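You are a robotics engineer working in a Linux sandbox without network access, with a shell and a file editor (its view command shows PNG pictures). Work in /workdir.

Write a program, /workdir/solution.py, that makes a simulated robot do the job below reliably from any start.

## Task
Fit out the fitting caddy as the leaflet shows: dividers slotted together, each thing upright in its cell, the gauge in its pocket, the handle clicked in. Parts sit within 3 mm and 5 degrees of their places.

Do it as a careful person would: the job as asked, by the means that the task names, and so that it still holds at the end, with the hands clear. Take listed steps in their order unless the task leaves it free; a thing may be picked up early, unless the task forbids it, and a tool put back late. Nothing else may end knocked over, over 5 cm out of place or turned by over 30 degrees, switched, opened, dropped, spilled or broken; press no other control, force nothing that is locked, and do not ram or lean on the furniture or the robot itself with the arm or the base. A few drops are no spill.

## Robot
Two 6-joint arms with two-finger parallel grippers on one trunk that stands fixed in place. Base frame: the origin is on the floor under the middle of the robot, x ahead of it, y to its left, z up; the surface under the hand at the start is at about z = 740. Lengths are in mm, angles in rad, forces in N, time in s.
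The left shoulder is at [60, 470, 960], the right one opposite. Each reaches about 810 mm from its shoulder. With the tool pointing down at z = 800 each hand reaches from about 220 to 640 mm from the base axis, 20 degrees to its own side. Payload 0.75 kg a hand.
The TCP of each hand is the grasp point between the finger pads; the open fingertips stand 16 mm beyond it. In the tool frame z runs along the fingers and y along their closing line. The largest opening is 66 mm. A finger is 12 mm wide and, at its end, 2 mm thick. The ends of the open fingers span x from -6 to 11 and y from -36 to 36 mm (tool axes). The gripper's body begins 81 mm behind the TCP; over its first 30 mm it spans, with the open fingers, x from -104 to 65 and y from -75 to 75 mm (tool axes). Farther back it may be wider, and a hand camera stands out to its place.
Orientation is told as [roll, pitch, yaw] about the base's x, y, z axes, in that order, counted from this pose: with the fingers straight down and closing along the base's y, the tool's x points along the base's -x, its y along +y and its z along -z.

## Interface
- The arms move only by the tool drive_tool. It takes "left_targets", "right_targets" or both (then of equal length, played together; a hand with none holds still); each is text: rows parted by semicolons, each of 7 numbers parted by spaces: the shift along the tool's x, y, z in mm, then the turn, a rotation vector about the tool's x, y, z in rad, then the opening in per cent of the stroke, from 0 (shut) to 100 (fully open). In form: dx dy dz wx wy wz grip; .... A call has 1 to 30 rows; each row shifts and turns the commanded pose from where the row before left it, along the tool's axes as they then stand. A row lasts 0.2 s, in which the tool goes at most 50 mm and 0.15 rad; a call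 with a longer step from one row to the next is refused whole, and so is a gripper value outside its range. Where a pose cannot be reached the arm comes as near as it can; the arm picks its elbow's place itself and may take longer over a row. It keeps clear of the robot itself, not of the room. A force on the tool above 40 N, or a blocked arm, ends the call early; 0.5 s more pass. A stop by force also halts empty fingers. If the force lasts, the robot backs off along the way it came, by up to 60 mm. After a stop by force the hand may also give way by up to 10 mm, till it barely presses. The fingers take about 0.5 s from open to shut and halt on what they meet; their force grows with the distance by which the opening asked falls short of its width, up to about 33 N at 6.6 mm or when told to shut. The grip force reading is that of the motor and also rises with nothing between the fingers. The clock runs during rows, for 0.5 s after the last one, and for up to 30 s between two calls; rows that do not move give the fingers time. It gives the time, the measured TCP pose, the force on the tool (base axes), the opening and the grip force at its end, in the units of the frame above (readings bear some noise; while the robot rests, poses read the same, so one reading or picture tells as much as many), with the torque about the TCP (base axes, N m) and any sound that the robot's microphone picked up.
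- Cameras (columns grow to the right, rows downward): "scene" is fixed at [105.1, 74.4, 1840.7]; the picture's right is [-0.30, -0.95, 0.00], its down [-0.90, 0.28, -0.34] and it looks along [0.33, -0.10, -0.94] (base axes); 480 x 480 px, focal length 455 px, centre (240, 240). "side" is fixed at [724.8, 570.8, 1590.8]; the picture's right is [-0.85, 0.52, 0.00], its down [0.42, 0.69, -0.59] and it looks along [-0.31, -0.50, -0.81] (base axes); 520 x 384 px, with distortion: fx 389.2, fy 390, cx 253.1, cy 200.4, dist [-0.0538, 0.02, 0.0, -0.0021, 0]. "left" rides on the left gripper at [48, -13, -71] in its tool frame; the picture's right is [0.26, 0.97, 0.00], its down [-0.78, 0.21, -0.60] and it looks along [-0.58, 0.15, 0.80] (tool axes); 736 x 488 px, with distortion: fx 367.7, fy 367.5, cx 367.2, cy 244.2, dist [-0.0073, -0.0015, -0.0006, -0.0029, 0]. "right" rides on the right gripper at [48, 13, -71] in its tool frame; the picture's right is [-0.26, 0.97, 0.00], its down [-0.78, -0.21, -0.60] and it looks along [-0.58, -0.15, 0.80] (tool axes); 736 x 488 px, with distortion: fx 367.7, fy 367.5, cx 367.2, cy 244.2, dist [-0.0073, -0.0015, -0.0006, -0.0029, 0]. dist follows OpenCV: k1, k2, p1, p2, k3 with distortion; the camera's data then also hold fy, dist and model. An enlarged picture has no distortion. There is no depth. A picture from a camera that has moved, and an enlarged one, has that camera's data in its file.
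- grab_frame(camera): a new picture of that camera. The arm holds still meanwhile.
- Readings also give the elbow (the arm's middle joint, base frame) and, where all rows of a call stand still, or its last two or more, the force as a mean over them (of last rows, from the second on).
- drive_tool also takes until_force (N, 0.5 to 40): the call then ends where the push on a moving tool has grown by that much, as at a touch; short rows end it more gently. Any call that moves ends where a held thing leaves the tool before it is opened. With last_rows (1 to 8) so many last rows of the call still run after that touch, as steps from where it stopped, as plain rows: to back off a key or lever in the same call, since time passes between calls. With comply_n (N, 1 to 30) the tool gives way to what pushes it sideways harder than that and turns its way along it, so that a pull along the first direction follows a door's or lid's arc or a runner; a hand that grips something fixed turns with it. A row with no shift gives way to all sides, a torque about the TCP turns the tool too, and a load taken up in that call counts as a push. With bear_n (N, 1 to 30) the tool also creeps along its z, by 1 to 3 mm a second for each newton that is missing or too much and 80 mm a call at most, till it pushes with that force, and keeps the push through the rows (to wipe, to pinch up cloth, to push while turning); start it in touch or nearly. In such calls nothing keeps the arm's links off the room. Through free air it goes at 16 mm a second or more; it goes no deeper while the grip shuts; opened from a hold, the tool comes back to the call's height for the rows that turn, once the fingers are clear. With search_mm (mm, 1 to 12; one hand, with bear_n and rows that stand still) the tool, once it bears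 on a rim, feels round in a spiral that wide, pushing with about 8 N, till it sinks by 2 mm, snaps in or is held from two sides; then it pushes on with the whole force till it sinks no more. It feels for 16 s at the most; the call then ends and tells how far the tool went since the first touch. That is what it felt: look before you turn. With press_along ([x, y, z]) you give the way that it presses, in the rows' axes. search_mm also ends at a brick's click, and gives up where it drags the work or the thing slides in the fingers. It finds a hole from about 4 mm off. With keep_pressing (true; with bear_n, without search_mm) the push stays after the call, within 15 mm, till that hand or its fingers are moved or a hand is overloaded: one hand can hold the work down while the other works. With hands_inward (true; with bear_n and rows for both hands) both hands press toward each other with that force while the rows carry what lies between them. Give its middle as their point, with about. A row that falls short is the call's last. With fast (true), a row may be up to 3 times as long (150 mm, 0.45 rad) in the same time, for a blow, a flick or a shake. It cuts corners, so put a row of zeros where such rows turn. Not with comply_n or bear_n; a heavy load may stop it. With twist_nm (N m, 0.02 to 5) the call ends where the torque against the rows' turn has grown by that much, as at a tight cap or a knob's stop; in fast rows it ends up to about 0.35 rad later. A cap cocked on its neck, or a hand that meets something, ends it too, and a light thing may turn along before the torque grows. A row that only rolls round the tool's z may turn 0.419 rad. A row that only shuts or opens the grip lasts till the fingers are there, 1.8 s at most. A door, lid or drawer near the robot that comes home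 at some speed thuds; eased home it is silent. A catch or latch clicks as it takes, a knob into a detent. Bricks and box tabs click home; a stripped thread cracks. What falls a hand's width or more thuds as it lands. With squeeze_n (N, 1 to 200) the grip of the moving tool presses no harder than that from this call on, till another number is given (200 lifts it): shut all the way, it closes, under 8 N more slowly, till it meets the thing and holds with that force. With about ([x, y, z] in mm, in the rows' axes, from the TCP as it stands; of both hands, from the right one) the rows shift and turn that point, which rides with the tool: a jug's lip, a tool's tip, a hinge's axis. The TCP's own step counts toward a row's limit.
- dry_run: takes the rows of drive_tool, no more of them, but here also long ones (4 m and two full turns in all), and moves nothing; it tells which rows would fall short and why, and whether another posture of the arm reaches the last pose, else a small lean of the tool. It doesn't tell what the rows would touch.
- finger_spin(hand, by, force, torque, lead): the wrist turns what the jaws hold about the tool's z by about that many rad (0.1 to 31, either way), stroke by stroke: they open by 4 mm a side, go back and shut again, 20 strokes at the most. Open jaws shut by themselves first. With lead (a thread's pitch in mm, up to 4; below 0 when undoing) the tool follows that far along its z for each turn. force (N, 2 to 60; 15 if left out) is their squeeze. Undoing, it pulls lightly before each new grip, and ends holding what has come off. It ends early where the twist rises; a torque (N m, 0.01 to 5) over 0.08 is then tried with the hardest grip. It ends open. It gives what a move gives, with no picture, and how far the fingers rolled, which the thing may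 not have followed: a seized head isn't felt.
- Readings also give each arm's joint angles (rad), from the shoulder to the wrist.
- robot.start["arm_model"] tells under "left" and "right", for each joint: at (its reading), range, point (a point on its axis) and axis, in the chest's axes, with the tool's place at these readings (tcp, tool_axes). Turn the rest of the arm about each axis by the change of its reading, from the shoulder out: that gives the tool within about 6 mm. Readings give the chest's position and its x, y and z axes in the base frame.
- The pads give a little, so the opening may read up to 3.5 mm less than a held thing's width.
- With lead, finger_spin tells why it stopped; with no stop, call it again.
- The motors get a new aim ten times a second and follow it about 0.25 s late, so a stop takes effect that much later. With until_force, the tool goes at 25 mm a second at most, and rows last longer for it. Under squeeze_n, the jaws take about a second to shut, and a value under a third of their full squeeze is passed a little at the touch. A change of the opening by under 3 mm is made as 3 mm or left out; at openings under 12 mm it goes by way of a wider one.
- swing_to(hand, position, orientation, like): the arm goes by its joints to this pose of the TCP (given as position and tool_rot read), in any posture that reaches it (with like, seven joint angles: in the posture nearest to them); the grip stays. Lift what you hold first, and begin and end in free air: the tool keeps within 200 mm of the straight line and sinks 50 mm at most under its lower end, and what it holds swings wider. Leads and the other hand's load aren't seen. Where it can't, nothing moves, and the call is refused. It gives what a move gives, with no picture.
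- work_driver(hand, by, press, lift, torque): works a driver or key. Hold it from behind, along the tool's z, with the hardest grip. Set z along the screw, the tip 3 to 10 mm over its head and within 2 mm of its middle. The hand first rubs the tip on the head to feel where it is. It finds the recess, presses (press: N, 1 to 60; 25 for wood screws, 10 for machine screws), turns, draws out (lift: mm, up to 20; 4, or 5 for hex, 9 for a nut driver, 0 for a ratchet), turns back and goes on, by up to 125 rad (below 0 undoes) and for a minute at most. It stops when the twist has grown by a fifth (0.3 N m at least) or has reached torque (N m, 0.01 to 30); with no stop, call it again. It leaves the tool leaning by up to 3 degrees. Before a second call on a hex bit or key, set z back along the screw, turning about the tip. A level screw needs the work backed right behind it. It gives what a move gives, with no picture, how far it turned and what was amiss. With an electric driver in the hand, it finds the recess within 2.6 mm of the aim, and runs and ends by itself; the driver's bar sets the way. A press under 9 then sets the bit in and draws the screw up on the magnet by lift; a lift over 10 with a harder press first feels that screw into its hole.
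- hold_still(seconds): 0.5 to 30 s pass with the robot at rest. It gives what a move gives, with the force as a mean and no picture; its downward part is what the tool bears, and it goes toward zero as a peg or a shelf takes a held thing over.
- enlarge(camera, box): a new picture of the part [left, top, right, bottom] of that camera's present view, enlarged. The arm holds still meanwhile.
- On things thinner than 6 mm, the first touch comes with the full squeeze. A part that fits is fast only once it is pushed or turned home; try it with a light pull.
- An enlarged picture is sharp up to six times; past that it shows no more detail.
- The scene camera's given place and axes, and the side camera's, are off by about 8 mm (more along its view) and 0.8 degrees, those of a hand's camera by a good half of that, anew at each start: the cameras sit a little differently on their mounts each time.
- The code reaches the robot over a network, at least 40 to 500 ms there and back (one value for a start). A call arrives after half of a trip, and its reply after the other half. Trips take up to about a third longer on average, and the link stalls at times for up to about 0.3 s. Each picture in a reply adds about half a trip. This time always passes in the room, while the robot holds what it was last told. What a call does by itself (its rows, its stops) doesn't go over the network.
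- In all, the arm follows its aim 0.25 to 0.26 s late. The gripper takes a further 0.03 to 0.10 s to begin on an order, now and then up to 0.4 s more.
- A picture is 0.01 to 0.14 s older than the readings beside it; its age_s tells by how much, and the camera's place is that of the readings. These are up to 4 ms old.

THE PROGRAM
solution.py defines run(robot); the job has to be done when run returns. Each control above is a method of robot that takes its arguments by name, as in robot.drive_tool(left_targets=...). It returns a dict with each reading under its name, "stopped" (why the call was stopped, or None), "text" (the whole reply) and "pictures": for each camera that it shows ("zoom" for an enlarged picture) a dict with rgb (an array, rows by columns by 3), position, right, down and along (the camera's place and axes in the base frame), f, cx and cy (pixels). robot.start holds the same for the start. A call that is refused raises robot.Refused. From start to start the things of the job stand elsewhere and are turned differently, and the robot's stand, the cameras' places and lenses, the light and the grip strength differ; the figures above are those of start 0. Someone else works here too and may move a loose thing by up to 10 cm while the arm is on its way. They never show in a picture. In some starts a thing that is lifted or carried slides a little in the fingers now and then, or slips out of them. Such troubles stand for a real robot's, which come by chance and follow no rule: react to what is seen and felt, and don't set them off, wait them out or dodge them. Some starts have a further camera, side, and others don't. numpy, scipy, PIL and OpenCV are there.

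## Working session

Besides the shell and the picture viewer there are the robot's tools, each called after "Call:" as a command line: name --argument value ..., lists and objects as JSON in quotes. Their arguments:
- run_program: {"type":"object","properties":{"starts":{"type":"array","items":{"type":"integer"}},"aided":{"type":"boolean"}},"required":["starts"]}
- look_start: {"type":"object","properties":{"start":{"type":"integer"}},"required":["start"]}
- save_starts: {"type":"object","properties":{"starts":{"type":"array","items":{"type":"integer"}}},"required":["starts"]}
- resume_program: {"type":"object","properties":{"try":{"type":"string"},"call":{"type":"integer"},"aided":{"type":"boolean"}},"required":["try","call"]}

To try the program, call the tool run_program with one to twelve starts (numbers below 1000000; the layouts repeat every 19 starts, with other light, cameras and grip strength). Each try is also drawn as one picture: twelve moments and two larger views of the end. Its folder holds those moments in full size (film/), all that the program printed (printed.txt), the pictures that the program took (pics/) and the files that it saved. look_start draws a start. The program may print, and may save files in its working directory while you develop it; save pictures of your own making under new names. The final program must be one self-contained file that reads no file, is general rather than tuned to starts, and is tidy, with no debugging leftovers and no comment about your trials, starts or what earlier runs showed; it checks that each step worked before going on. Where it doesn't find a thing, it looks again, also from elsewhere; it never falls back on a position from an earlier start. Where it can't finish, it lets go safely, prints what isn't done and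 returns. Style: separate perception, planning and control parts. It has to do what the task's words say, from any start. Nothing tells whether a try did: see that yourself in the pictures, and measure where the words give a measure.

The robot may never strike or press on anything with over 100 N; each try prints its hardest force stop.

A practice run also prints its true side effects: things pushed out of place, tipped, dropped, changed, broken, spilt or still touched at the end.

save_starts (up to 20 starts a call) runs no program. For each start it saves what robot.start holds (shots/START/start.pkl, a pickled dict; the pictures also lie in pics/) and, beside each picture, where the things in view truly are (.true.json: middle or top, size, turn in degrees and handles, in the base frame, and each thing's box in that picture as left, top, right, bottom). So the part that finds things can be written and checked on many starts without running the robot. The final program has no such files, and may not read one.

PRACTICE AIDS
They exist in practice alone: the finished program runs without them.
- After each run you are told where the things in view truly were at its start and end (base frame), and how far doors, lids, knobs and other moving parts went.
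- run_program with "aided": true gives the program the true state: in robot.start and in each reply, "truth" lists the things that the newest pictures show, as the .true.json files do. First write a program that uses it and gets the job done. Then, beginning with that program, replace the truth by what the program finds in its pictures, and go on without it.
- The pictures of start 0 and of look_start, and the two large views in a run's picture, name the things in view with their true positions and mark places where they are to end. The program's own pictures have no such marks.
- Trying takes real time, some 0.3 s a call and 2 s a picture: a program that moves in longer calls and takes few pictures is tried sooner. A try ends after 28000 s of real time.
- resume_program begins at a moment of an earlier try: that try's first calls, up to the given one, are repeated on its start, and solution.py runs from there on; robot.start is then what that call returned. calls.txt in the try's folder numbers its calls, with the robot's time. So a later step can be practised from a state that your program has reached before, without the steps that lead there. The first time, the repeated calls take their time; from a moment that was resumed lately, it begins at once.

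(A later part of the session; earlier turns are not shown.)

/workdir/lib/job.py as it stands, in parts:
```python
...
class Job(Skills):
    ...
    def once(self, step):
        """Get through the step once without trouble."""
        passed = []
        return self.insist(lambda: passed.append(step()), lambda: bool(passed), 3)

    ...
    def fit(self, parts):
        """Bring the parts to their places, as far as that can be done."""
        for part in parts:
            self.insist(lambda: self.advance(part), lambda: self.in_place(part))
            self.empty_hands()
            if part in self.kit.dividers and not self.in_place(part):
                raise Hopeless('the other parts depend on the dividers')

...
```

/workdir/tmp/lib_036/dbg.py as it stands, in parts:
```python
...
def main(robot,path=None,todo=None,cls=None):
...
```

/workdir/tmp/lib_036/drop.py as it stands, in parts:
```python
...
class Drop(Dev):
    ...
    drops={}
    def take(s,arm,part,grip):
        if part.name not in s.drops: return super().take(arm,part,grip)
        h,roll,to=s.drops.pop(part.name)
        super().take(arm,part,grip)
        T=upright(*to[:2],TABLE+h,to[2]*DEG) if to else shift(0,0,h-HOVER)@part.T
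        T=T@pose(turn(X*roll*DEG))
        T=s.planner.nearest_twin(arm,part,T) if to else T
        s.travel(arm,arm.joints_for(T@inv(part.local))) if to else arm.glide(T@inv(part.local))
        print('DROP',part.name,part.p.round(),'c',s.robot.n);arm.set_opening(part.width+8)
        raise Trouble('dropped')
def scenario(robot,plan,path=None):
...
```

```bash
cd /workdir; sed -i 's/def take(s,arm,part,grip):/def take(s,arm,part,grip,*lift):/; s/return super().take(arm,part,grip)/return super().take(arm,part,grip,*lift)/' lib/drop.py; sed -i 's/def take(s,arm,part,grip):/def take(s,arm,part,grip,*lift):/; s/super().take(arm,part,grip)$/super().take(arm,part,grip,*lift)/' tmp/mock.py; ls runs/035_start74/state_* | sort -t_ -k3 -n | tail -3; grep -v '^$' runs/035_start74/printed.txt | tail -32; cat build.py | head -60
```

```text
runs/035_start74/state_795.pkl
runs/035_start74/state_801.pkl
runs/035_start74/state_803.pkl
  #156 c782 slot_2129 sup 0.72/0.59 all 0.58/0.45 [ 0.1 -0.1  0.8 -0.1  0.1  0. ]
  saved at call 782
  #157 c785 appro1965 sup 0.63 all 0.53 [ -0.5  -1.2 -45.5   0.2  -0.4   0.4]
  #158 c789 appro1976 sup 0.61 all 0.55 [ 0.7  0.4 -0.7 -0.2 -0.4 -0.1]
   press -6.0 force [ 7.2 -9.6 13.3] moved [-0.3 -0.  -0.6 -0.1  0.1  0. ] gap 11.0 None
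   press -11.0 force [ 5.7 -8.2 17.2] moved [-0.7  0.6 -1.5 -0.1  0.2  0. ] gap 11.3 snap
   press 0.0 force [-4.8  7.4 -3.3] moved [-1.2  0.6 -0.6  0.2  0.3  0.1] gap 11.0 None
  saved at call 795
INSPECT #159 c801  caddy 0.50
   long divider 1   0.48  124 [ 0.   1.8 -0.2  3.2 -0.  -0. ] 
   long divider 2   0.52   29 [-0.1  2.4 -0.5  4.4 -0.  -0.1] 
   short divider 1  0.40   87 [ 0.2  0.   0.4  0.8 -0.1 -0.1] 
   short divider 2  0.52   50 [-0.1 -0.4  0.4  0.3 -0.2  0. ] 
   short divider 3  0.46   52 [ 0.1 -0.6  0.5  0.1  0.   0.1] 
   black reel       0.58  159 [-0.   0.3  0.   0.   0.   0. ] 
   blue reel        0.62  135 [-1.4  0.3  0.   0.   0.   0. ] 
   grey reel        0.48  135 [-0.1  0.3  0.   0.   0.  -0. ] 
   white reel       0.33  151 [-0.5  0.3  0.   0.   0.  -0. ] 
   red reel         0.60  177 [ 0.1  0.6  0.   0.   0.  -0. ] 
   purple reel      0.54  171 [ 0.7 -0.   0.   0.   0.  -0. ] 
   needle case      0.34   62 [-1.4  0.8  0.   0.   0.  -0. ] 
   button pot       0.43  163 [-0.1 -0.7  0.   0.   0.  -0. ] 
   pincushion       0.44  125 [-0.1  0.6  0.   0.   0.  -0. ] 
   yellow pot       0.38   93 [-0.8 -0.2  0.   0.   0.  -0. ] 
   chalk box        0.38   67 [ 0.3 -0.8  0.   0.   0.   0.4] 
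   pin pot          0.45  192 [ 0.  -0.5  0.   0.   0.   0. ] 
   gauge            0.38  102 [-0.2 -0.8  0.1 -1.7 -0.2 -0.3] 
   handle           0.56  237 [ 0.1  0.1 -0.3  0.1  0.3  0.1] 
  saved at call 801
  saved at call 803
{'swing_to': (2, 3), 'grab_frame': (162, 194), 'drive_tool': (497, 1265), 'enlarge': (142, 167)}
UNDONE [] calls 803 t 1384 real 1854 cpu 180
"""Concatenate the library into a self-contained solution.py; with --dev [body of run] the logging is added."""
import re,sys
dev='--dev' in sys.argv
out=['''"""Fits out the fitting caddy as its leaflet shows: dividers, things, gauge and handle.

The parts are found by fitting models of them to the overhead camera's pictures. The arms are soft
and read their poses only roughly, so every grip and every placing is measured through the cameras on
the hands, and corrected, before the next step begins.

In order: models (geometry, the kit, the arms), perception, planning, control, and the job itself.
"""
''']
for name in 'geom solids parts kin fit find eyes plan arm job'.split():
    s=open(f'/workdir/lib/{name}.py').read()
    s=re.sub(r'^from \w+ import \*\n','',s)
    if not dev: s=s.replace('        self.fit = fit\n','').replace('self.fit = fit.refine()','fit.refine()')
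    out.append(s.rstrip('\n')+'\n\n')
if dev:
    out.append(open('/workdir/lib/rec.py').read())
    d=open('/workdir/lib/dev.py').read();out.append(d[d.index('np.set_printoptions'):d.index('def shape_step')])
    s=open('/workdir/lib/dbg.py').read().replace('from job import *\n','').replace('from dev import draw,mont,time\n','').replace('import rec,','import ')
    out.append(re.sub(r'\brec\.(?=[A-Z]|pack)','',s))
    out.append('def run(robot):\n    main(robot)\n')
open('/workdir/solution.py','w').write(''.join(out).rstrip('\n')+'\n')
```

```bash
cd /workdir; cat > solution.py <<'E'
import sys;sys.path.insert(0,'/workdir/lib')
from dbg import *
def todo(J):
    for i in (4,6,10,5):
        p=J.kit.things[i];print('CENTRE',p.name);J.eyes.measured.discard(p);J.fit([p])
    J.once(J.inspect)
def run(robot): main(robot,'035_start74/state_801.pkl',todo)
E
```

```text
(no output)
```

Call:
resume_program --try "035_start74" --call 801

```text
start 74: the program ran to its end; ended at 1572 s after 95 calls; force stops 0; side effects: none; picture: runs/037_start74/film.png
truly, at the start (base frame, mm): fitting caddy middle [376.0, 72.0, 758.0], turned -101.0 degrees; long divider middle [475.0, 372.0, 760.0], turned -66.0 degrees; long divider middle [590.0, 423.0, 760.0], turned -66.0 degrees; short divider middle [437.0, 354.0, 760.0], turned -66.0 degrees; short divider middle [513.0, 389.0, 760.0], turned -66.0 degrees; short divider middle [552.0, 406.0, 760.0], turned -66.0 degrees; hem gauge middle [398.0, 337.0, 762.0], turned -66.0 degrees; thread reel middle [459.0, -500.0, 767.0], turned -178.0 degrees; thread reel middle [360.0, -323.0, 767.0], turned -87.0 degrees; thread reel middle [514.0, -228.0, 767.0], turned -93.0 degrees; thread reel middle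 [489.0, -135.0, 767.0], turned -32.0 degrees; thread reel middle [427.0, -269.0, 767.0], turned 117.0 degrees; thread reel middle [507.0, -309.0, 767.0], turned 72.0 degrees; needle case middle [547.0, -415.0, 768.0], turned -73.0 degrees; button pot middle [430.0, -351.0, 764.0], turned 111.0 degrees; pincushion middle [316.0, -457.0, 765.0], turned 12.0 degrees
truly, at the end (base frame, mm): fitting caddy middle [377.0, 72.0, 758.0], turned -101.0 degrees; long divider middle [356.0, 76.0, 760.0], turned -101.0 degrees; long divider middle [407.0, 67.0, 760.0], turned -101.0 degrees; short divider middle [391.0, 122.0, 760.0], turned -11.0 degrees; short divider middle [381.0, 71.0, 760.0], turned -11.0 degrees; short divider middle [372.0, 20.0, 760.0], turned -11.0 degrees; hem gauge middle [290.0, 89.0, 778.0], turned -101.0 degrees; thread reel middle [447.0, 139.0, 773.0], turned -93.0 degrees; thread reel middle [436.0, 87.0, 773.0], turned 22.0 degrees; thread reel middle [427.0, 37.0, 773.0], turned -89.0 degrees; thread reel middle [417.0, -14.0, 773.0], turned -43.0 degrees; thread reel middle [397.0, 147.0, 773.0], turned -104.0 degrees; thread reel middle [385.0, 96.0, 773.0], turned 135.0 degrees; needle case middle [376.0, 46.0, 775.0], turned -39.0 degrees; button pot middle [368.0, -5.0, 770.0], turned 132.0 degrees; pincushion middle [345.0, 158.0, 771.0], turned 91.0 degrees
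 -0.2  3.5 -0.1  0. ] 
   long divider 2   0.56   27 [-0.1  2.4 -0.4  4.5 -0.1 -0.1] 
   short divider 1  0.39   92 [ 0.1  0.1  0.3  0.8 -0.1 -0.1] 
   short divider 2  0.48   54 [-0.  -0.4  0.4  0.3 -0.2  0. ] 
   short divider 3  0.47   57 [ 0.1 -0.6  0.6  0.1 -0.   0.1] 
   black reel       0.59  157 [-0.1  0.3  0.   0.   0.  -0. ] 
   blue reel        0.60  135 [-1.4  0.4  0.   0.   0.   0. ] 
   grey reel        0.48  136 [-0.1  0.4  0.   0.   0.   0. ] 
   white reel       0.33  153 [-0.5  0.3  0.   0.   0.   0. ] 
   red reel         0.61  177 [0.4 1.4 0.  0.  0.  0. ] 
   purple reel      0.54  168 [ 1.  -1.1  0.   0.   0.   0. ] 
   needle case      0.33   61 [ 0.  -1.5  0.   0.   0.   0. ] 
   button pot       0.42  162 [-0.1 -0.6  0.   0.   0.   0. ] 
   pincushion       0.42  125 [-0.2  0.5  0.   0.   0.   0. ] 
   yellow pot       0.35   92 [-0.8  0.   0.   0.   0.  -0. ] 
   chalk box        0.39   67 [0.2 0.2 0.  0.  0.  0.2] 
   pin pot          0.46  192 [-0.4 -1.   0.   0.   0.   0. ] 
   gauge            0.36   93 [-0.2 -0.9  0.2 -1.5 -0.2 -0.4] 
   handle           0.55  237 [ 0.   0.2 -0.3  0.2  0.2  0.1] 
  saved at call 894
  saved at call 896
{'drive_tool': (61, 168), 'grab_frame': (20, 16), 'enlarge': (14, 12)}
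UNDONE [] calls 896 t 1572 real 252 cpu 49
```

```bash
cd /workdir; grep -v '^$' runs/037_start74/printed.txt | head -50
```

```text
CENTRE red reel
  #1 c804 appro83 sup 0.63 all 0.54 [  1.7   1.8 -45.4   0.1   0.1  -0.3]
  #2 c808 appro94 sup 0.66 all 0.51 [ 0.   0.1 -0.1  0.1  0.2  0.3]
  #3 c813 set_d192 sup 0.70/0.60 all 0.53/0.58 gap 32.9 sl [ 0.3  0.  -1.6  0.   0.   0. ] [ 0.5 -0.4  5.4  0.  -0.2  0. ]
  #4 c816 set_d197 sup 0.70/0.59 all 0.52/0.58 gap 32.9 sl [ 0.3  0.  -1.6  0.  -0.   0. ] [ 0.5  1.3  0.2  0.4 -0.1  0. ]
  #5 c820 set_d205 sup 0.66/0.60 all 0.53/0.58 [ 0.5  1.3  0.   0.   0.  -0. ]
  saved at call 820
CENTRE needle case
  #6 c824 appro83 sup 0.30 all 0.55 [ -0.7   0.9 -45.6   0.   -0.1   0.1]
  #7 c828 appro94 sup 0.34 all 0.39 [-0.2  0.3 -0.2 -0.1  0.1 -0. ]
  #8 c833 set_d192 sup 0.36/0.39 all 0.45/0.53 gap 33.8 sl [ 0.   0.1 -0.6 -0.1  0.3  0. ] [-1.4 -0.2  5.9  0.1  0.4 -0. ]
  #9 c840 set_d197 sup 0.35/0.39 all 0.42/0.52 gap 33.8 sl [-0.4 -0.  -0.6 -0.1  0.6 -0. ] [ 0.5 -0.6 -0.   0.3  0.4 -0. ]
  #10 c844 set_d205 sup 0.28/0.32 all 0.56/0.53 [ 0.4 -0.8  0.   0.   0.  -0. ]
  saved at call 844
CENTRE chalk box
  #11 c848 appro83 sup 0.42 all 0.51 [ -0.2  -0.2 -45.2  -0.2   0.4  -0.1]
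  #12 c852 appro94 sup 0.42 all 0.53 [-0.8  0.4 -0.7 -0.3  0.   0.1]
  #13 c857 set_d192 sup 0.44/0.49 all 0.49/0.55 gap 37.5 sl [ 0.2  0.1 -2.8  0.  -0.2 -0.1] [ 0.9  1.4  6.8 -0.1 -0.3  0.6]
  #14 c864 set_d197 sup 0.52/0.54 all 0.47/0.55 gap 37.5 sl [-0.   0.  -2.6  0.1 -0.8 -0.1] [-0.   1.1  0.2 -0.1 -0.4  0.1]
  #15 c868 set_d205 sup 0.44/0.54 all 0.47/0.55 [0.6 0.3 0.  0.  0.  0.3]
  saved at call 868
CENTRE purple reel
  #16 c872 appro83 sup 0.61 all 0.56 [  0.6   1.6 -45.5  -0.2  -0.1  -0.4]
  #17 c876 appro94 sup 0.68 all 0.53 [-1.1 -0.5 -0.2 -0.2 -0.2  0. ]
  #18 c880 set_d192 sup 0.69/0.58 all 0.56/0.56 gap 32.7 sl [ 0.9 -0.  -1.4 -0.8  0.4 -0. ] [-0.3 -0.2  4.9  0.9  0.  -0. ]
  #19 c883 set_d197 sup 0.71/0.59 all 0.55/0.56 gap 32.7 sl [ 0.8 -0.1 -1.5 -0.9  0.3 -0. ] [ 0.9 -1.2 -0.  -0.1 -0.1 -0. ]
  #20 c887 set_d205 sup 0.59/0.67 all 0.56/0.57 [ 1. -1.  0.  0.  0. -0.]
  saved at call 887
INSPECT #21 c894  caddy 0.50
   long divider 1   0.48  122 [ 0.   2.  -0.2  3.5 -0.1  0. ] 
   long divider 2   0.56   27 [-0.1  2.4 -0.4  4.5 -0.1 -0.1] 
   short divider 1  0.39   92 [ 0.1  0.1  0.3  0.8 -0.1 -0.1] 
   short divider 2  0.48   54 [-0.  -0.4  0.4  0.3 -0.2  0. ] 
   short divider 3  0.47   57 [ 0.1 -0.6  0.6  0.1 -0.   0.1] 
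   black reel       0.59  157 [-0.1  0.3  0.   0.   0.  -0. ] 
   blue reel        0.60  135 [-1.4  0.4  0.   0.   0.   0. ] 
   grey reel        0.48  136 [-0.1  0.4  0.   0.   0.   0. ] 
   white reel       0.33  153 [-0.5  0.3  0.   0.   0.   0. ] 
   red reel         0.61  177 [0.4 1.4 0.  0.  0.  0. ] 
   purple reel      0.54  168 [ 1.  -1.1  0.   0.   0.   0. ] 
   needle case      0.33   61 [ 0.  -1.5  0.   0.   0.   0. ] 
   button pot       0.42  162 [-0.1 -0.6  0.   0.   0.   0. ] 
   pincushion       0.42  125 [-0.2  0.5  0.   0.   0.   0. ] 
   yellow pot       0.35   92 [-0.8  0.   0.   0.   0.  -0. ] 
   chalk box        0.39   67 [0.2 0.2 0.  0.  0.  0.2] 
   pin pot          0.46  192 [-0.4 -1.   0.   0.   0.   0. ] 
   gauge            0.36   93 [-0.2 -0.9  0.2 -1.5 -0.2 -0.4] 
   handle           0.55  237 [ 0.   0.2 -0.3  0.2  0.2  0.1] 
  saved at call 894
  saved at call 896
```

```bash
cd /workdir; cat runs/032_start0/solution.py | tail -12 | cut -c1-400; cat tmp/log.sh
```

```text
import sys;sys.path.insert(0,'/workdir/lib')
from drop import *
def run(robot):
    scenario(robot,{0:[('long divider 1',30,12,(400,178,0)),('long divider 2',),('short divider 1',30,12,(380,540,60)),('gauge',30,12,(400,180,0))],
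      7:[('long divider 1',),('long divider 2',),('short divider 1',30,12,(300,400,110)),('short divider 2',50,25,None),('short divider 3',50,-25,None)],
      2:[('handle',25,10,(430,565,0)),('gauge',50,25,None),('long divider 2',50,25,None)]})
#!/bin/bash
# short digest of runs
for d in "$@"; do echo "== $d"; grep -v '^$' /workdir/runs/$d/printed.txt | grep -v '^  #' | grep -v '^   [a-z]* [a-z]*.* \[.*\] $' | grep -v 'saved at' | sed 's/ cpu [0-9]* t / t/; s/; the commanded.*//' | cut -c1-170; done
```

```bash
cd /workdir; cat > solution.py <<'E'
import sys;sys.path.insert(0,'/workdir/lib')
from drop import *
D=(22,42,None)
def run(robot):
    scenario(robot,{85:[('pincushion',22,42,(330,-40,90)),('pin pot',*D),('yellow pot',*D)],
      82:[('black reel',*D),('pincushion',*D),('chalk box',22,52,None)],
      76:[('pin pot',22,42,(330,-190,0)),('needle case',*D),('button pot',*D)],
      81:[('white reel',*D),('pincushion',*D),('red reel',*D)]})
E
```

```text
(no output)
```

Call:
run_program --starts '[85,82,76,81]'

```text
start 85: the program ran to its end; ended at 294 s after 138 calls; force stops 0; side effects: caddy cushion is still touched; picture: runs/038_start85/film.png
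truly, at the start (base frame, mm): fitting caddy middle [417.0, 117.0, 758.0], turned -91.0 degrees; long divider middle [434.0, 405.0, 760.0], turned -80.0 degrees; long divider middle [558.0, 426.0, 760.0], turned -80.0 degrees; short divider middle [392.0, 397.0, 760.0], turned -80.0 degrees; short divider middle [475.0, 412.0, 760.0], turned -80.0 degrees; short divider middle [517.0, 419.0, 760.0], turned -80.0 degrees; hem gauge middle [351.0, 390.0, 762.0], turned -80.0 degrees; thread reel middle [442.0, -236.0, 767.0], turned 150.0 degrees; thread reel middle [286.0, -289.0, 767.0], turned 59.0 degrees; thread reel middle [464.0, -317.0, 767.0], turned -175.0 degrees; thread reel middle [390.0, -416.0, 767.0], turned -134.0 degrees; thread reel middle [514.0, -222.0, 767.0], turned -86.0 degrees; thread reel middle [583.0, -354.0, 767.0], turned -4.0 degrees; needle case middle [439.0, -143.0, 768.0], turned -100.0 degrees; button pot middle [598.0, -88.0, 764.0], turned -100.0 degrees; pincushion middle [600.0, -271.0, 765.0], turned -176.0 degrees
truly, at the end (base frame, mm): fitting caddy middle [417.0, 117.0, 758.0], turned -91.0 degrees; long divider middle [434.0, 405.0, 760.0], turned -80.0 degrees; long divider middle [558.0, 426.0, 760.0], turned -80.0 degrees; short divider middle [392.0, 397.0, 760.0], turned -80.0 degrees; short divider middle [475.0, 412.0, 760.0], turned -80.0 degrees; short divider middle [517.0, 419.0, 760.0], turned -80.0 degrees; hem gauge middle [351.0, 390.0, 762.0], turned -80.0 degrees; thread reel middle [442.0, -236.0, 767.0], turned 150.0 degrees; thread reel middle [286.0, -289.0, 767.0], turned 59.0 degrees; thread reel middle [464.0, -317.0, 767.0], turned -175.0 degrees; thread reel middle [390.0, -416.0, 767.0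], turned -134.0 degrees; thread reel middle [514.0, -222.0, 767.0], turned -86.0 degrees; thread reel middle [583.0, -354.0, 767.0], turned -4.0 degrees; needle case middle [439.0, -143.0, 768.0], turned -100.0 degrees; button pot middle [598.0, -88.0, 764.0], turned -100.0 degrees; pincushion middle [159.0, 491.0, 1123.0], turned -116.0 degrees
ld be.
REVIEW c68
  saved at call 81
MEETING pincushion left cost 32.8 [310.   0. 921.] yaw 150 pads [ 0.  0. 29.] z [ 0.  0. -1.] 1s
  #7 c86 appro83 sup 0.01/0.55 all 0.04/0.09 [  1.   -0.7 -46.9   0.1   0.    0.2]
Trying again: the pincushion is not where it should be.
REVIEW c86
  saved at call 99
MEETING pincushion left cost 32.8 [310.   0. 921.] yaw 150 pads [ 0.  0. 29.] z [ 0.  0. -1.] 1s
  #8 c104 appro83 sup 0.02/0.56 all 0.03/0.08 [  0.6  -0.7 -46.3   0.3  -0.2   0. ]
Trying again: the pincushion is not where it should be.
REVIEW c104
  saved at call 117
MEETING pincushion left cost 32.8 [310.   0. 921.] yaw 150 pads [ 0.  0. 29.] z [ 0.  0. -1.] 1s
  #9 c122 appro83 sup 0.01/0.53 all 0.04/0.10 [ -0.7  -0.  -44.9   0.1  -0.1  -0.1]
Trying again: the pincushion is not where it should be.
REVIEW c122
  saved at call 135
FAILED pincushion too many tries
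  saved at call 138
{'swing_to': (3, 3), 'grab_frame': (23, 24), 'drive_tool': (62, 187), 'enlarge': (50, 37)}
UNDONE ['long divider 1', 'long divider 2', 'short divider 1', 'short divider 2', 'short divider 3', 'black reel', 'blue reel', 'grey reel', 'white reel', 'red reel', 'purple reel', 'needle case', 'button pot', 'pincushion', 'yellow pot', 'chalk box', 'pin pot', 'gauge', 'handle'] calls 138 t 294 real 359 cpu 76

start 82: the program ran to its end; ended at 521 s after 233 calls; force stops 0; side effects: none; picture: runs/038_start82/film.png
truly, at the start (base frame, mm): fitting caddy middle [435.0, 82.0, 758.0], turned 90.0 degrees; long divider middle [501.0, 386.0, 760.0], turned -111.0 degrees; long divider middle [618.0, 340.0, 760.0], turned -111.0 degrees; short divider middle [462.0, 401.0, 760.0], turned -111.0 degrees; short divider middle [540.0, 371.0, 760.0], turned -111.0 degrees; short divider middle [579.0, 355.0, 760.0], turned -111.0 degrees; hem gauge middle [423.0, 416.0, 762.0], turned -111.0 degrees; thread reel middle [475.0, -342.0, 767.0], turned 22.0 degrees; thread reel middle [555.0, -387.0, 767.0], turned -30.0 degrees; thread reel middle [353.0, -170.0, 767.0], turned -40.0 degrees; thread reel middle [397.0, -103.0, 767.0], turned -117.0 degrees; thread reel middle [335.0, -399.0, 767.0], turned -91.0 degrees; thread reel middle [597.0, -224.0, 767.0], turned 85.0 degrees; needle case middle [504.0, -181.0, 768.0], turned 166.0 degrees; button pot middle [395.0, -234.0, 764.0], turned -98.0 degrees; pincushion middle [393.0, -364.0, 765.0], turned -95.0 degrees
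truly, at the end (base frame, mm): fitting caddy middle [435.0, 82.0, 758.0], turned 90.0 degrees; long divider middle [501.0, 386.0, 760.0], turned -111.0 degrees; long divider middle [618.0, 340.0, 760.0], turned -111.0 degrees; short divider middle [462.0, 401.0, 760.0], turned -111.0 degrees; short divider middle [540.0, 371.0, 760.0], turned -111.0 degrees; short divider middle [579.0, 355.0, 760.0], turned -111.0 degrees; hem gauge middle [423.0, 416.0, 762.0], turned -111.0 degrees; thread reel middle [379.0, 5.0, 773.0], turned 40.0 degrees; thread reel middle [555.0, -387.0, 767.0], turned -30.0 degrees; thread reel middle [353.0, -170.0, 767.0], turned -40.0 degrees; thread reel middle [397.0, -103.0, 767.0], turned -117.0 degrees; thread reel middle [335.0, -399.0, 767.0], turned -91.0 degrees; thread reel middle [597.0, -224.0, 767.0], turned 85.0 degrees; needle case middle [504.0, -181.0, 768.0], turned 166.0 degrees; button pot middle [395.0, -234.0, 764.0], turned -98.0 degrees; pincushion middle [482.0, 5.0, 771.0], turned -131.0 degrees
 c185 appro83 sup 0.66 all 0.67 [  1.3   1.4 -44.6  -0.5  -0.4   0.1]
  #22 c191 appro94 sup 0.58 all 0.65 [ 0.7 -0.9 -0.   0.2  0.1  0.3]
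  saved at call 193
MEETING chalk box right cost 2.8 [310.    0.  915.5] yaw 30 pads [ 0.  0. 36.] z [ 0.  0. -1.] 1s
  #23 c201 appro83 sup 0.71/0.28 all 0.56/0.54 [  3.1   1.4 -45.8  -0.4   0.6  -0.2]
  #24 c206 appro94 sup 0.75/0.35 all 0.56/0.58 [ 0.3  0.6  1.1 -0.   0.1 -0.1]
  saved at call 212
  #25 c217 set_d187 sup 0.64/0.69 all 0.60/0.62 gap 37.5 sl [ 0.   0.  -2.6  0.2  0.3  0.1] [-0.3  2.  62.8 -0.4  0.8 -0. ]
  #26 c223 set_d192 sup 0.77/0.53 all 0.66/0.62 gap 37.5 sl [ 0.1  0.1 -2.7  0.4  0.2  0.3] [ 0.3  0.5  5.9 -0.1 -0.4 -0.2]
  #27 c226 set_d197 sup 0.75/0.58 all 0.66/0.64 gap 37.5 sl [ 0.1  0.  -2.7  0.5  0.2  0.3] [-0.3  0.7 -0.1  0.  -0.2 -0.2]
  #28 c230 set_d205 sup 0.69/0.67 all 0.61/0.65 [-0.2  0.6  0.   0.   0.  -0.2]
  saved at call 230
  saved at call 233
{'swing_to': (2, 2), 'grab_frame': (38, 38), 'drive_tool': (141, 310), 'enlarge': (52, 65)}
UNDONE ['long divider 1', 'long divider 2', 'short divider 1', 'short divider 2', 'short divider 3', 'blue reel', 'grey reel', 'white reel', 'red reel', 'purple reel', 'needle case', 'button pot', 'yellow pot', 'pin pot', 'gauge', 'handle'] calls 233 t 521 real 589 cpu 136

start 76: the program ran to its end; ended at 696 s after 274 calls; force stops 0; side effects: none; picture: runs/038_start76/film.png
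truly, at the start (base frame, mm): fitting caddy middle [378.0, -10.0, 758.0], turned -90.0 degrees; long divider middle [398.0, 337.0, 760.0], turned -93.0 degrees; long divider middle [523.0, 330.0, 760.0], turned -93.0 degrees; short divider middle [356.0, 340.0, 760.0], turned -93.0 degrees; short divider middle [440.0, 335.0, 760.0], turned -93.0 degrees; short divider middle [482.0, 332.0, 760.0], turned -93.0 degrees; hem gauge middle [314.0, 342.0, 762.0], turned -93.0 degrees; thread reel middle [357.0, -408.0, 767.0], turned -155.0 degrees; thread reel middle [566.0, -157.0, 767.0], turned -180.0 degrees; thread reel middle [590.0, -393.0, 767.0], turned -130.0 degrees; thread reel middle [293.0, -206.0, 767.0], turned -24.0 degrees; thread reel middle [597.0, -239.0, 767.0], turned -169.0 degrees; thread reel middle [587.0, -326.0, 767.0], turned -128.0 degrees; needle case middle [431.0, -409.0, 768.0], turned -86.0 degrees; button pot middle [450.0, -325.0, 764.0], turned -141.0 degrees; pincushion middle [344.0, -333.0, 765.0], turned 90.0 degrees
truly, at the end (base frame, mm): fitting caddy middle [378.0, -10.0, 758.0], turned -90.0 degrees; long divider middle [398.0, 337.0, 760.0], turned -93.0 degrees; long divider middle [523.0, 330.0, 760.0], turned -93.0 degrees; short divider middle [356.0, 340.0, 760.0], turned -93.0 degrees; short divider middle [440.0, 335.0, 760.0], turned -93.0 degrees; short divider middle [482.0, 332.0, 760.0], turned -93.0 degrees; hem gauge middle [314.0, 342.0, 762.0], turned -93.0 degrees; thread reel middle [357.0, -408.0, 767.0], turned -155.0 degrees; thread reel middle [566.0, -157.0, 767.0], turned -180.0 degrees; thread reel middle [590.0, -393.0, 767.0], turned -130.0 degrees; thread reel middle [293.0, -205.0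, 767.0], turned -22.0 degrees; thread reel middle [597.0, -239.0, 767.0], turned -169.0 degrees; thread reel middle [587.0, -326.0, 767.0], turned -128.0 degrees; needle case middle [382.0, -36.0, 775.0], turned -37.0 degrees; button pot middle [385.0, -86.0, 770.0], turned -102.0 degrees; pincushion middle [344.0, -333.0, 765.0], turned 90.0 degrees
 0.2 -0.2  0. ]
DROP button pot [ 444. -331.  760.] c 221
Trying again: the button pot has left the fingers.
REVIEW c223
   found button pot None [ 444. -322.  740.] x [1. 0. 0.] z [0. 0. 1.] tilt 0 moved ?
  saved at call 238
button pot right direct cost 0.8 lean 0 [ 0.  0. 36.] cpu 230 t 595
  #25 c242 appro83 sup 0.72 all 0.68 [ -1.   -0.8 -44.5   0.1   0.1  -0.2]
  #26 c246 appro94 sup 0.65 all 0.68 [ 1.3  0.5 -0.9  0.1 -0.  -0.1]
  #27 c254 set_d187 sup 0.64/0.52 all 0.57/0.53 gap 36.9 sl [-1.1 -0.2 -0.1  0.   0.3 -0. ] [-0.9 -1.1 61.5 -0.2  0.5  0. ]
  #28 c260 set_d192 sup 0.67/0.43 all 0.60/0.49 gap 36.9 sl [-1.2 -0.  -0.  -0.3  0.3 -0. ] [-0.6  0.5  5.6  0.3 -0.   0. ]
  #29 c267 set_d197 sup 0.68/0.46 all 0.60/0.49 gap 36.9 sl [-1.2 -0.1 -0.1 -0.3  0.4 -0. ] [ 1.1 -0.3  0.  -0.1 -0.  -0. ]
  #30 c271 set_d205 sup 0.70/0.49 all 0.62/0.54 [ 1.5 -0.5  0.   0.   0.  -0. ]
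  saved at call 271
  saved at call 274
{'swing_to': (2, 2), 'grab_frame': (42, 45), 'drive_tool': (150, 364), 'enlarge': (80, 117)}
UNDONE ['long divider 1', 'long divider 2', 'short divider 1', 'short divider 2', 'short divider 3', 'black reel', 'blue reel', 'grey reel', 'white reel', 'red reel', 'purple reel', 'pincushion', 'yellow pot', 'chalk box', 'gauge', 'handle'] calls 274 t 696 real 802 cpu 234

start 81: the program ran to its end; ended at 345 s after 153 calls; force stops 1, the hardest at 40 N; side effects: caddy reel white is still touched; picture: runs/038_start81/film.png
truly, at the start (base frame, mm): fitting caddy middle [485.0, 12.0, 758.0], turned -94.0 degrees; long divider middle [532.0, 288.0, 760.0], turned -73.0 degrees; long divider middle [653.0, 324.0, 760.0], turned -73.0 degrees; short divider middle [492.0, 276.0, 760.0], turned -73.0 degrees; short divider middle [572.0, 300.0, 760.0], turned -73.0 degrees; short divider middle [612.0, 312.0, 760.0], turned -73.0 degrees; hem gauge middle [452.0, 264.0, 762.0], turned -73.0 degrees; thread reel middle [379.0, -396.0, 767.0], turned 166.0 degrees; thread reel middle [366.0, -181.0, 767.0], turned -147.0 degrees; thread reel middle [633.0, -154.0, 767.0], turned 9.0 degrees; thread reel middle [649.0, -415.0, 767.0], turned -53.0 degrees; thread reel middle [398.0, -298.0, 767.0], turned 141.0 degrees; thread reel middle [567.0, -322.0, 767.0], turned -168.0 degrees; needle case middle [507.0, -270.0, 768.0], turned 176.0 degrees; button pot middle [462.0, -478.0, 764.0], turned -104.0 degrees; pincushion middle [537.0, -444.0, 765.0], turned 119.0 degrees
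truly, at the end (base frame, mm): fitting caddy middle [485.0, 12.0, 758.0], turned -94.0 degrees; long divider middle [532.0, 288.0, 760.0], turned -73.0 degrees; long divider middle [653.0, 324.0, 760.0], turned -73.0 degrees; short divider middle [492.0, 276.0, 760.0], turned -73.0 degrees; short divider middle [572.0, 300.0, 760.0], turned -73.0 degrees; short divider middle [612.0, 312.0, 760.0], turned -73.0 degrees; hem gauge middle [452.0, 264.0, 762.0], turned -73.0 degrees; thread reel middle [379.0, -396.0, 767.0], turned 166.0 degrees; thread reel middle [372.0, -175.0, 767.0], turned -148.0 degrees; thread reel middle [633.0, -154.0, 767.0], turned 9.0 degrees; thread reel middle [156.0, -490.0, 1129.0], turned 114.0 degrees; thread reel middle [398.0, -298.0, 767.0], turned 141.0 degrees; thread reel middle [567.0, -322.0, 767.0], turned -168.0 degrees; needle case middle [507.0, -270.0, 768.0], turned 176.0 degrees; button pot middle [462.0, -478.0, 764.0], turned -104.0 degrees; pincushion middle [537.0, -444.0, 765.0], turned 119.0 degrees
[ 0.  0. 47.] z [ 0.57 -0.33 -0.75] 1s
   STOP 113 stopped in row 6 (right hand): the force on the tool passed its limit at 40 N (the readings are from after the
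Trying again: the right arm was stopped: stopped in row 6 (right hand): the force on the tool passed its limit at 40 N (the readings are from after the stop); the commanded pose is now the measured one.
REVIEW c113
  saved at call 124
MEETING white reel right cost 10.5 [310. -90. 908.] yaw -30 pads [ 0.  0. 47.] z [ 0.57 -0.33 -0.75] 1s
  #9 c132 appro83 sup 0.24/0.54 all 0.46/0.54 [-28.4  -2.4 -30.1   0.4   1.8  -0.3]
  #10 c137 appro94 sup 0.08/0.46 all 0.41/0.46 [-0.8 -0.2 -0.4  0.1  0.1 -0.2]
Trying again: the fingers did not shut on the white reel.
REVIEW c139
   found caddy None [493.  15. 740.] x [-0.08 -1.    0.  ] z [0. 0. 1.] tilt 0 moved 6
  saved at call 152
FAILED white reel too many tries
  saved at call 153
{'swing_to': (3, 4), 'grab_frame': (26, 33), 'drive_tool': (74, 219), 'enlarge': (50, 55)}
UNDONE ['long divider 1', 'long divider 2', 'short divider 1', 'short divider 2', 'short divider 3', 'black reel', 'blue reel', 'grey reel', 'white reel', 'red reel', 'purple reel', 'needle case', 'button pot', 'pincushion', 'yellow pot', 'chalk box', 'pin pot', 'gauge', 'handle'] calls 153 t 345 real 411 cpu 67
```

```bash
cd /workdir; for s in 85 81; do echo == $s; grep -v '^$' runs/038_start$s/printed.txt | grep -v 'saved at' | cut -c1-190 | head -44; done; bash tmp/log.sh 038_start82 038_start76 | cut -c1-150
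```

```text
== 85
missing []
pincushion right HANDOVER cost 6.5 lean 12 [ 1.  0. 29.] cpu 34 t 23
  #1 c23 appro83 sup 0.65 all 0.72 [-10.2  -0.7 -44.   -0.1  -0.5   0.2]
  #2 c27 appro94 sup 0.62 all 0.67 [ 0.3 -0.4 -0.6  0.2 -0.4 -0.2]
   STOP 31 stopped in row 15 (right hand): the held thing left the tool; the commanded pose is now the measured one
Trying again: the right arm was stopped: stopped in row 15 (right hand): the held thing left the tool; the commanded pose is now the measured one.
REVIEW c32
   found pincushion None [279. -12. 760.] x [ 0.03 -0.05 -1.  ] z [-0.83  0.56 -0.05] tilt 93 moved ?
pincushion left HANDOVER cost 0.3 lean 3 [ 0.  5. 11.] cpu 60 t 103
  #3 c51 appro83 sup 0.60 all 0.71 [ -9.3 -11.9 -33.1   0.6   7.9   5.7]
  #4 c55 appro94 sup 0.59 all 0.67 [-0.3 -1.5  1.6  0.5  0.4  0.6]
  #5 c59 appro94 sup 0.57 all 0.66 [-0.9 -0.4 -0.6  0.1  0.   1.8]
MEETING pincushion left cost 32.8 [310.   0. 921.] yaw 150 pads [ 0.  0. 29.] z [ 0.  0. -1.] 1s
  #6 c68 appro83 sup 0.02/0.54 all 0.03/0.08 [  0.7   1.  -46.2  -0.    0.1  -0. ]
Trying again: the pincushion is not where it should be.
REVIEW c68
MEETING pincushion left cost 32.8 [310.   0. 921.] yaw 150 pads [ 0.  0. 29.] z [ 0.  0. -1.] 1s
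  #7 c86 appro83 sup 0.01/0.55 all 0.04/0.09 [  1.   -0.7 -46.9   0.1   0.    0.2]
Trying again: the pincushion is not where it should be.
REVIEW c86
MEETING pincushion left cost 32.8 [310.   0. 921.] yaw 150 pads [ 0.  0. 29.] z [ 0.  0. -1.] 1s
  #8 c104 appro83 sup 0.02/0.56 all 0.03/0.08 [  0.6  -0.7 -46.3   0.3  -0.2   0. ]
Trying again: the pincushion is not where it should be.
REVIEW c104
MEETING pincushion left cost 32.8 [310.   0. 921.] yaw 150 pads [ 0.  0. 29.] z [ 0.  0. -1.] 1s
  #9 c122 appro83 sup 0.01/0.53 all 0.04/0.10 [ -0.7  -0.  -44.9   0.1  -0.1  -0.1]
Trying again: the pincushion is not where it should be.
REVIEW c122
FAILED pincushion too many tries
{'swing_to': (3, 3), 'grab_frame': (23, 24), 'drive_tool': (62, 187), 'enlarge': (50, 37)}
UNDONE ['long divider 1', 'long divider 2', 'short divider 1', 'short divider 2', 'short divider 3', 'black reel', 'blue reel', 'grey reel', 'white reel', 'red reel', 'purple reel', 'needle 
== 81
missing []
white reel right direct cost 1.2 lean 21 [ 2.  0. 41.] cpu 22 t 30
  #1 c23 appro83 sup 0.54 all 0.59 [-12.6   9.8 -43.1  -0.9  -1.4  -2.2]
  #2 c27 appro94 sup 0.54 all 0.59 [ 0.6  0.4  0.3 -0.   0.2 -0. ]
DROP white reel [ 647. -412.  762.] c 30
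Trying again: the white reel has left the fingers.
REVIEW c32
   found white reel None [ 642. -471.  755.] x [ 0.04  0.02 -1.  ] z [-0.    1.    0.02] tilt 89 moved ?
white reel right HANDOVER cost 3.1 lean 3 [ 0.  5. 11.] cpu 46 t 107
  #3 c50 appro83 sup 0.57 all 0.62 [ -1.6  -7.9 -41.8  -0.3  -0.2  -0.7]
  #4 c54 appro94 sup 0.56 all 0.57 [-0.6 -0.2 -0.1 -0.2  1.4  0.2]
MEETING white reel right cost 10.5 [380.   0. 908.] yaw 30 pads [ 0.  0. 47.] z [-0.   -0.66 -0.75] 1s
  #5 c63 appro83 sup 0.23/0.55 all 0.48/0.30 [-12.8   2.9 -20.4  -1.5   2.8  -2. ]
  #6 c68 appro94 sup 0.10/0.53 all 0.41/0.29 [ 0.3  0.6 -0.  -0.3 -0.  -0.2]
Trying again: the fingers did not shut on the white reel.
REVIEW c70
MEETING white reel right cost 11.3 [310. -90. 908.] yaw -90 pads [-0. -0. 47.] z [ 0.63  0.17 -0.75] 1s
  #7 c90 appro83 sup 0.19/0.50 all 0.54/0.24 [-22.4   4.  -33.7   0.4  -0.2  -0.4]
  #8 c95 appro94 sup 0.11/0.52 all 0.53/0.23 [-1.   0.9 -0.6 -0.1  0.1 -0.5]
Trying again: the fingers did not shut on the white reel.
REVIEW c97
MEETING white reel right cost 10.5 [310. -90. 908.] yaw -30 pads [ 0.  0. 47.] z [ 0.57 -0.33 -0.75] 1s
   STOP 113 stopped in row 6 (right hand): the force on the tool passed its limit at 40 N (the readings are from after the
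Trying again: the right arm was stopped: stopped in row 6 (right hand): the force on the tool passed its limit at 40 N (the readings are from after the stop); the commanded pose is now the m
REVIEW c113
MEETING white reel right cost 10.5 [310. -90. 908.] yaw -30 pads [ 0.  0. 47.] z [ 0.57 -0.33 -0.75] 1s
  #9 c132 appro83 sup 0.24/0.54 all 0.46/0.54 [-28.4  -2.4 -30.1   0.4   1.8  -0.3]
  #10 c137 appro94 sup 0.08/0.46 all 0.41/0.46 [-0.8 -0.2 -0.4  0.1  0.1 -0.2]
Trying again: the fingers did not shut on the white reel.
REVIEW c139
   found caddy None [493.  15. 740.] x [-0.08 -1.    0.  ] z [0. 0. 1.] tilt 0 moved 6
FAILED white reel too many tries
{'swing_to': (3, 4), 'grab_frame': (26, 33), 'drive_tool': (74, 219), 'enlarge': (50, 55)}
UNDONE ['long divider 1', 'long divider 2', 'short divider 1', 'short divider 2', 'short divider 3', 'black reel', 'blue reel', 'grey reel', 'white reel', 'red reel', 'purple reel', 'needle 
== 038_start82
missing []
black reel right direct cost 0.6 lean 12 [ 1.  0. 41.] t23
DROP black reel [ 476. -341.  763.] c 30
Trying again: the black reel has left the fingers.
REVIEW c32
   found black reel None [ 483. -349.  740.] x [1. 0. 0.] z [0. 0. 1.] tilt 0 moved ?
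black reel right direct cost 0.6 lean 12 [ 1.  0. 41.] t90
pincushion right direct cost 4.8 lean 21 [ 0.  0. 34.] t164
DROP pincushion [ 394. -363.  762.] c 89
Trying again: the pincushion has left the fingers.
REVIEW c91
   found pincushion None [ 384. -351.  740.] x [ 1. -0.  0.] z [0. 0. 1.] tilt 0 moved ?
pincushion right direct cost 4.8 lean 21 [ 0.  0. 34.] t222
chalk box right HANDOVER cost 4.4 lean 0 [ 0.  0. 36.] t322
DROP chalk box [ 456. -462.  761.] c 164
Trying again: the chalk box has left the fingers.
REVIEW c166
   found chalk box None [ 451. -473.  759.] x [ 0. -0. -1.] z [-0.62 -0.78  0.  ] tilt 90 moved ?
chalk box right HANDOVER cost 0.3 lean 0 [ 0.  5. 11.] t380
MEETING chalk box right cost 2.8 [310.    0.  915.5] yaw 30 pads [ 0.  0. 36.] z [ 0.  0. -1.] 1s
{'swing_to': (2, 2), 'grab_frame': (38, 38), 'drive_tool': (141, 310), 'enlarge': (52, 65)}
UNDONE ['long divider 1', 'long divider 2', 'short divider 1', 'short divider 2', 'short divider 3', 'blue reel', 'grey reel', 'white reel', 'red reel
== 038_start76
missing []
pin pot right direct cost 1.3 lean 12 [ 0.  0. 34.] t26
DROP pin pot [ 328. -190.  765.] c 32
Trying again: the pin pot has left the fingers.
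REVIEW c34
   found pin pot None [467. 323. 774.] x [ 0.51 -0.05 -0.86] z [-0.07 -1.    0.01] tilt 89 moved ?
Trying again: no hand can take the pin pot where it seems to be.
REVIEW c50
   found pin pot None [466. 312. 771.] x [-0.01  0.01 -1.  ] z [0.06 1.   0.01] tilt 89 moved ?
Trying again: no hand can take the pin pot where it seems to be.
REVIEW c64
   missing pin pot
SEEK pin pot
REVIEW c77
   missing pin pot
pin pot right direct cost 1.3 lean 12 [ 0.  0. 34.] t269
needle case right direct cost 0.2 lean 0 [ 0.  0. 40.] t354
DROP needle case [ 427. -414.  762.] c 136
Trying again: the needle case has left the fingers.
REVIEW c138
   found needle case None [ 424. -417.  740.] x [ 1. -0.  0.] z [0. 0. 1.] tilt 0 moved ?
needle case right direct cost 0.2 lean 0 [ 0.  0. 40.] t414
button pot right direct cost 0.8 lean 0 [ 0.  0. 36.] t534
DROP button pot [ 444. -331.  760.] c 221
Trying again: the button pot has left the fingers.
REVIEW c223
   found button pot None [ 444. -322.  740.] x [1. 0. 0.] z [0. 0. 1.] tilt 0 moved ?
button pot right direct cost 0.8 lean 0 [ 0.  0. 36.] t595
{'swing_to': (2, 2), 'grab_frame': (42, 45), 'drive_tool': (150, 364), 'enlarge': (80, 117)}
UNDONE ['long divider 1', 'long divider 2', 'short divider 1', 'short divider 2', 'short divider 3', 'black reel', 'blue reel', 'grey reel', 'white re
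```

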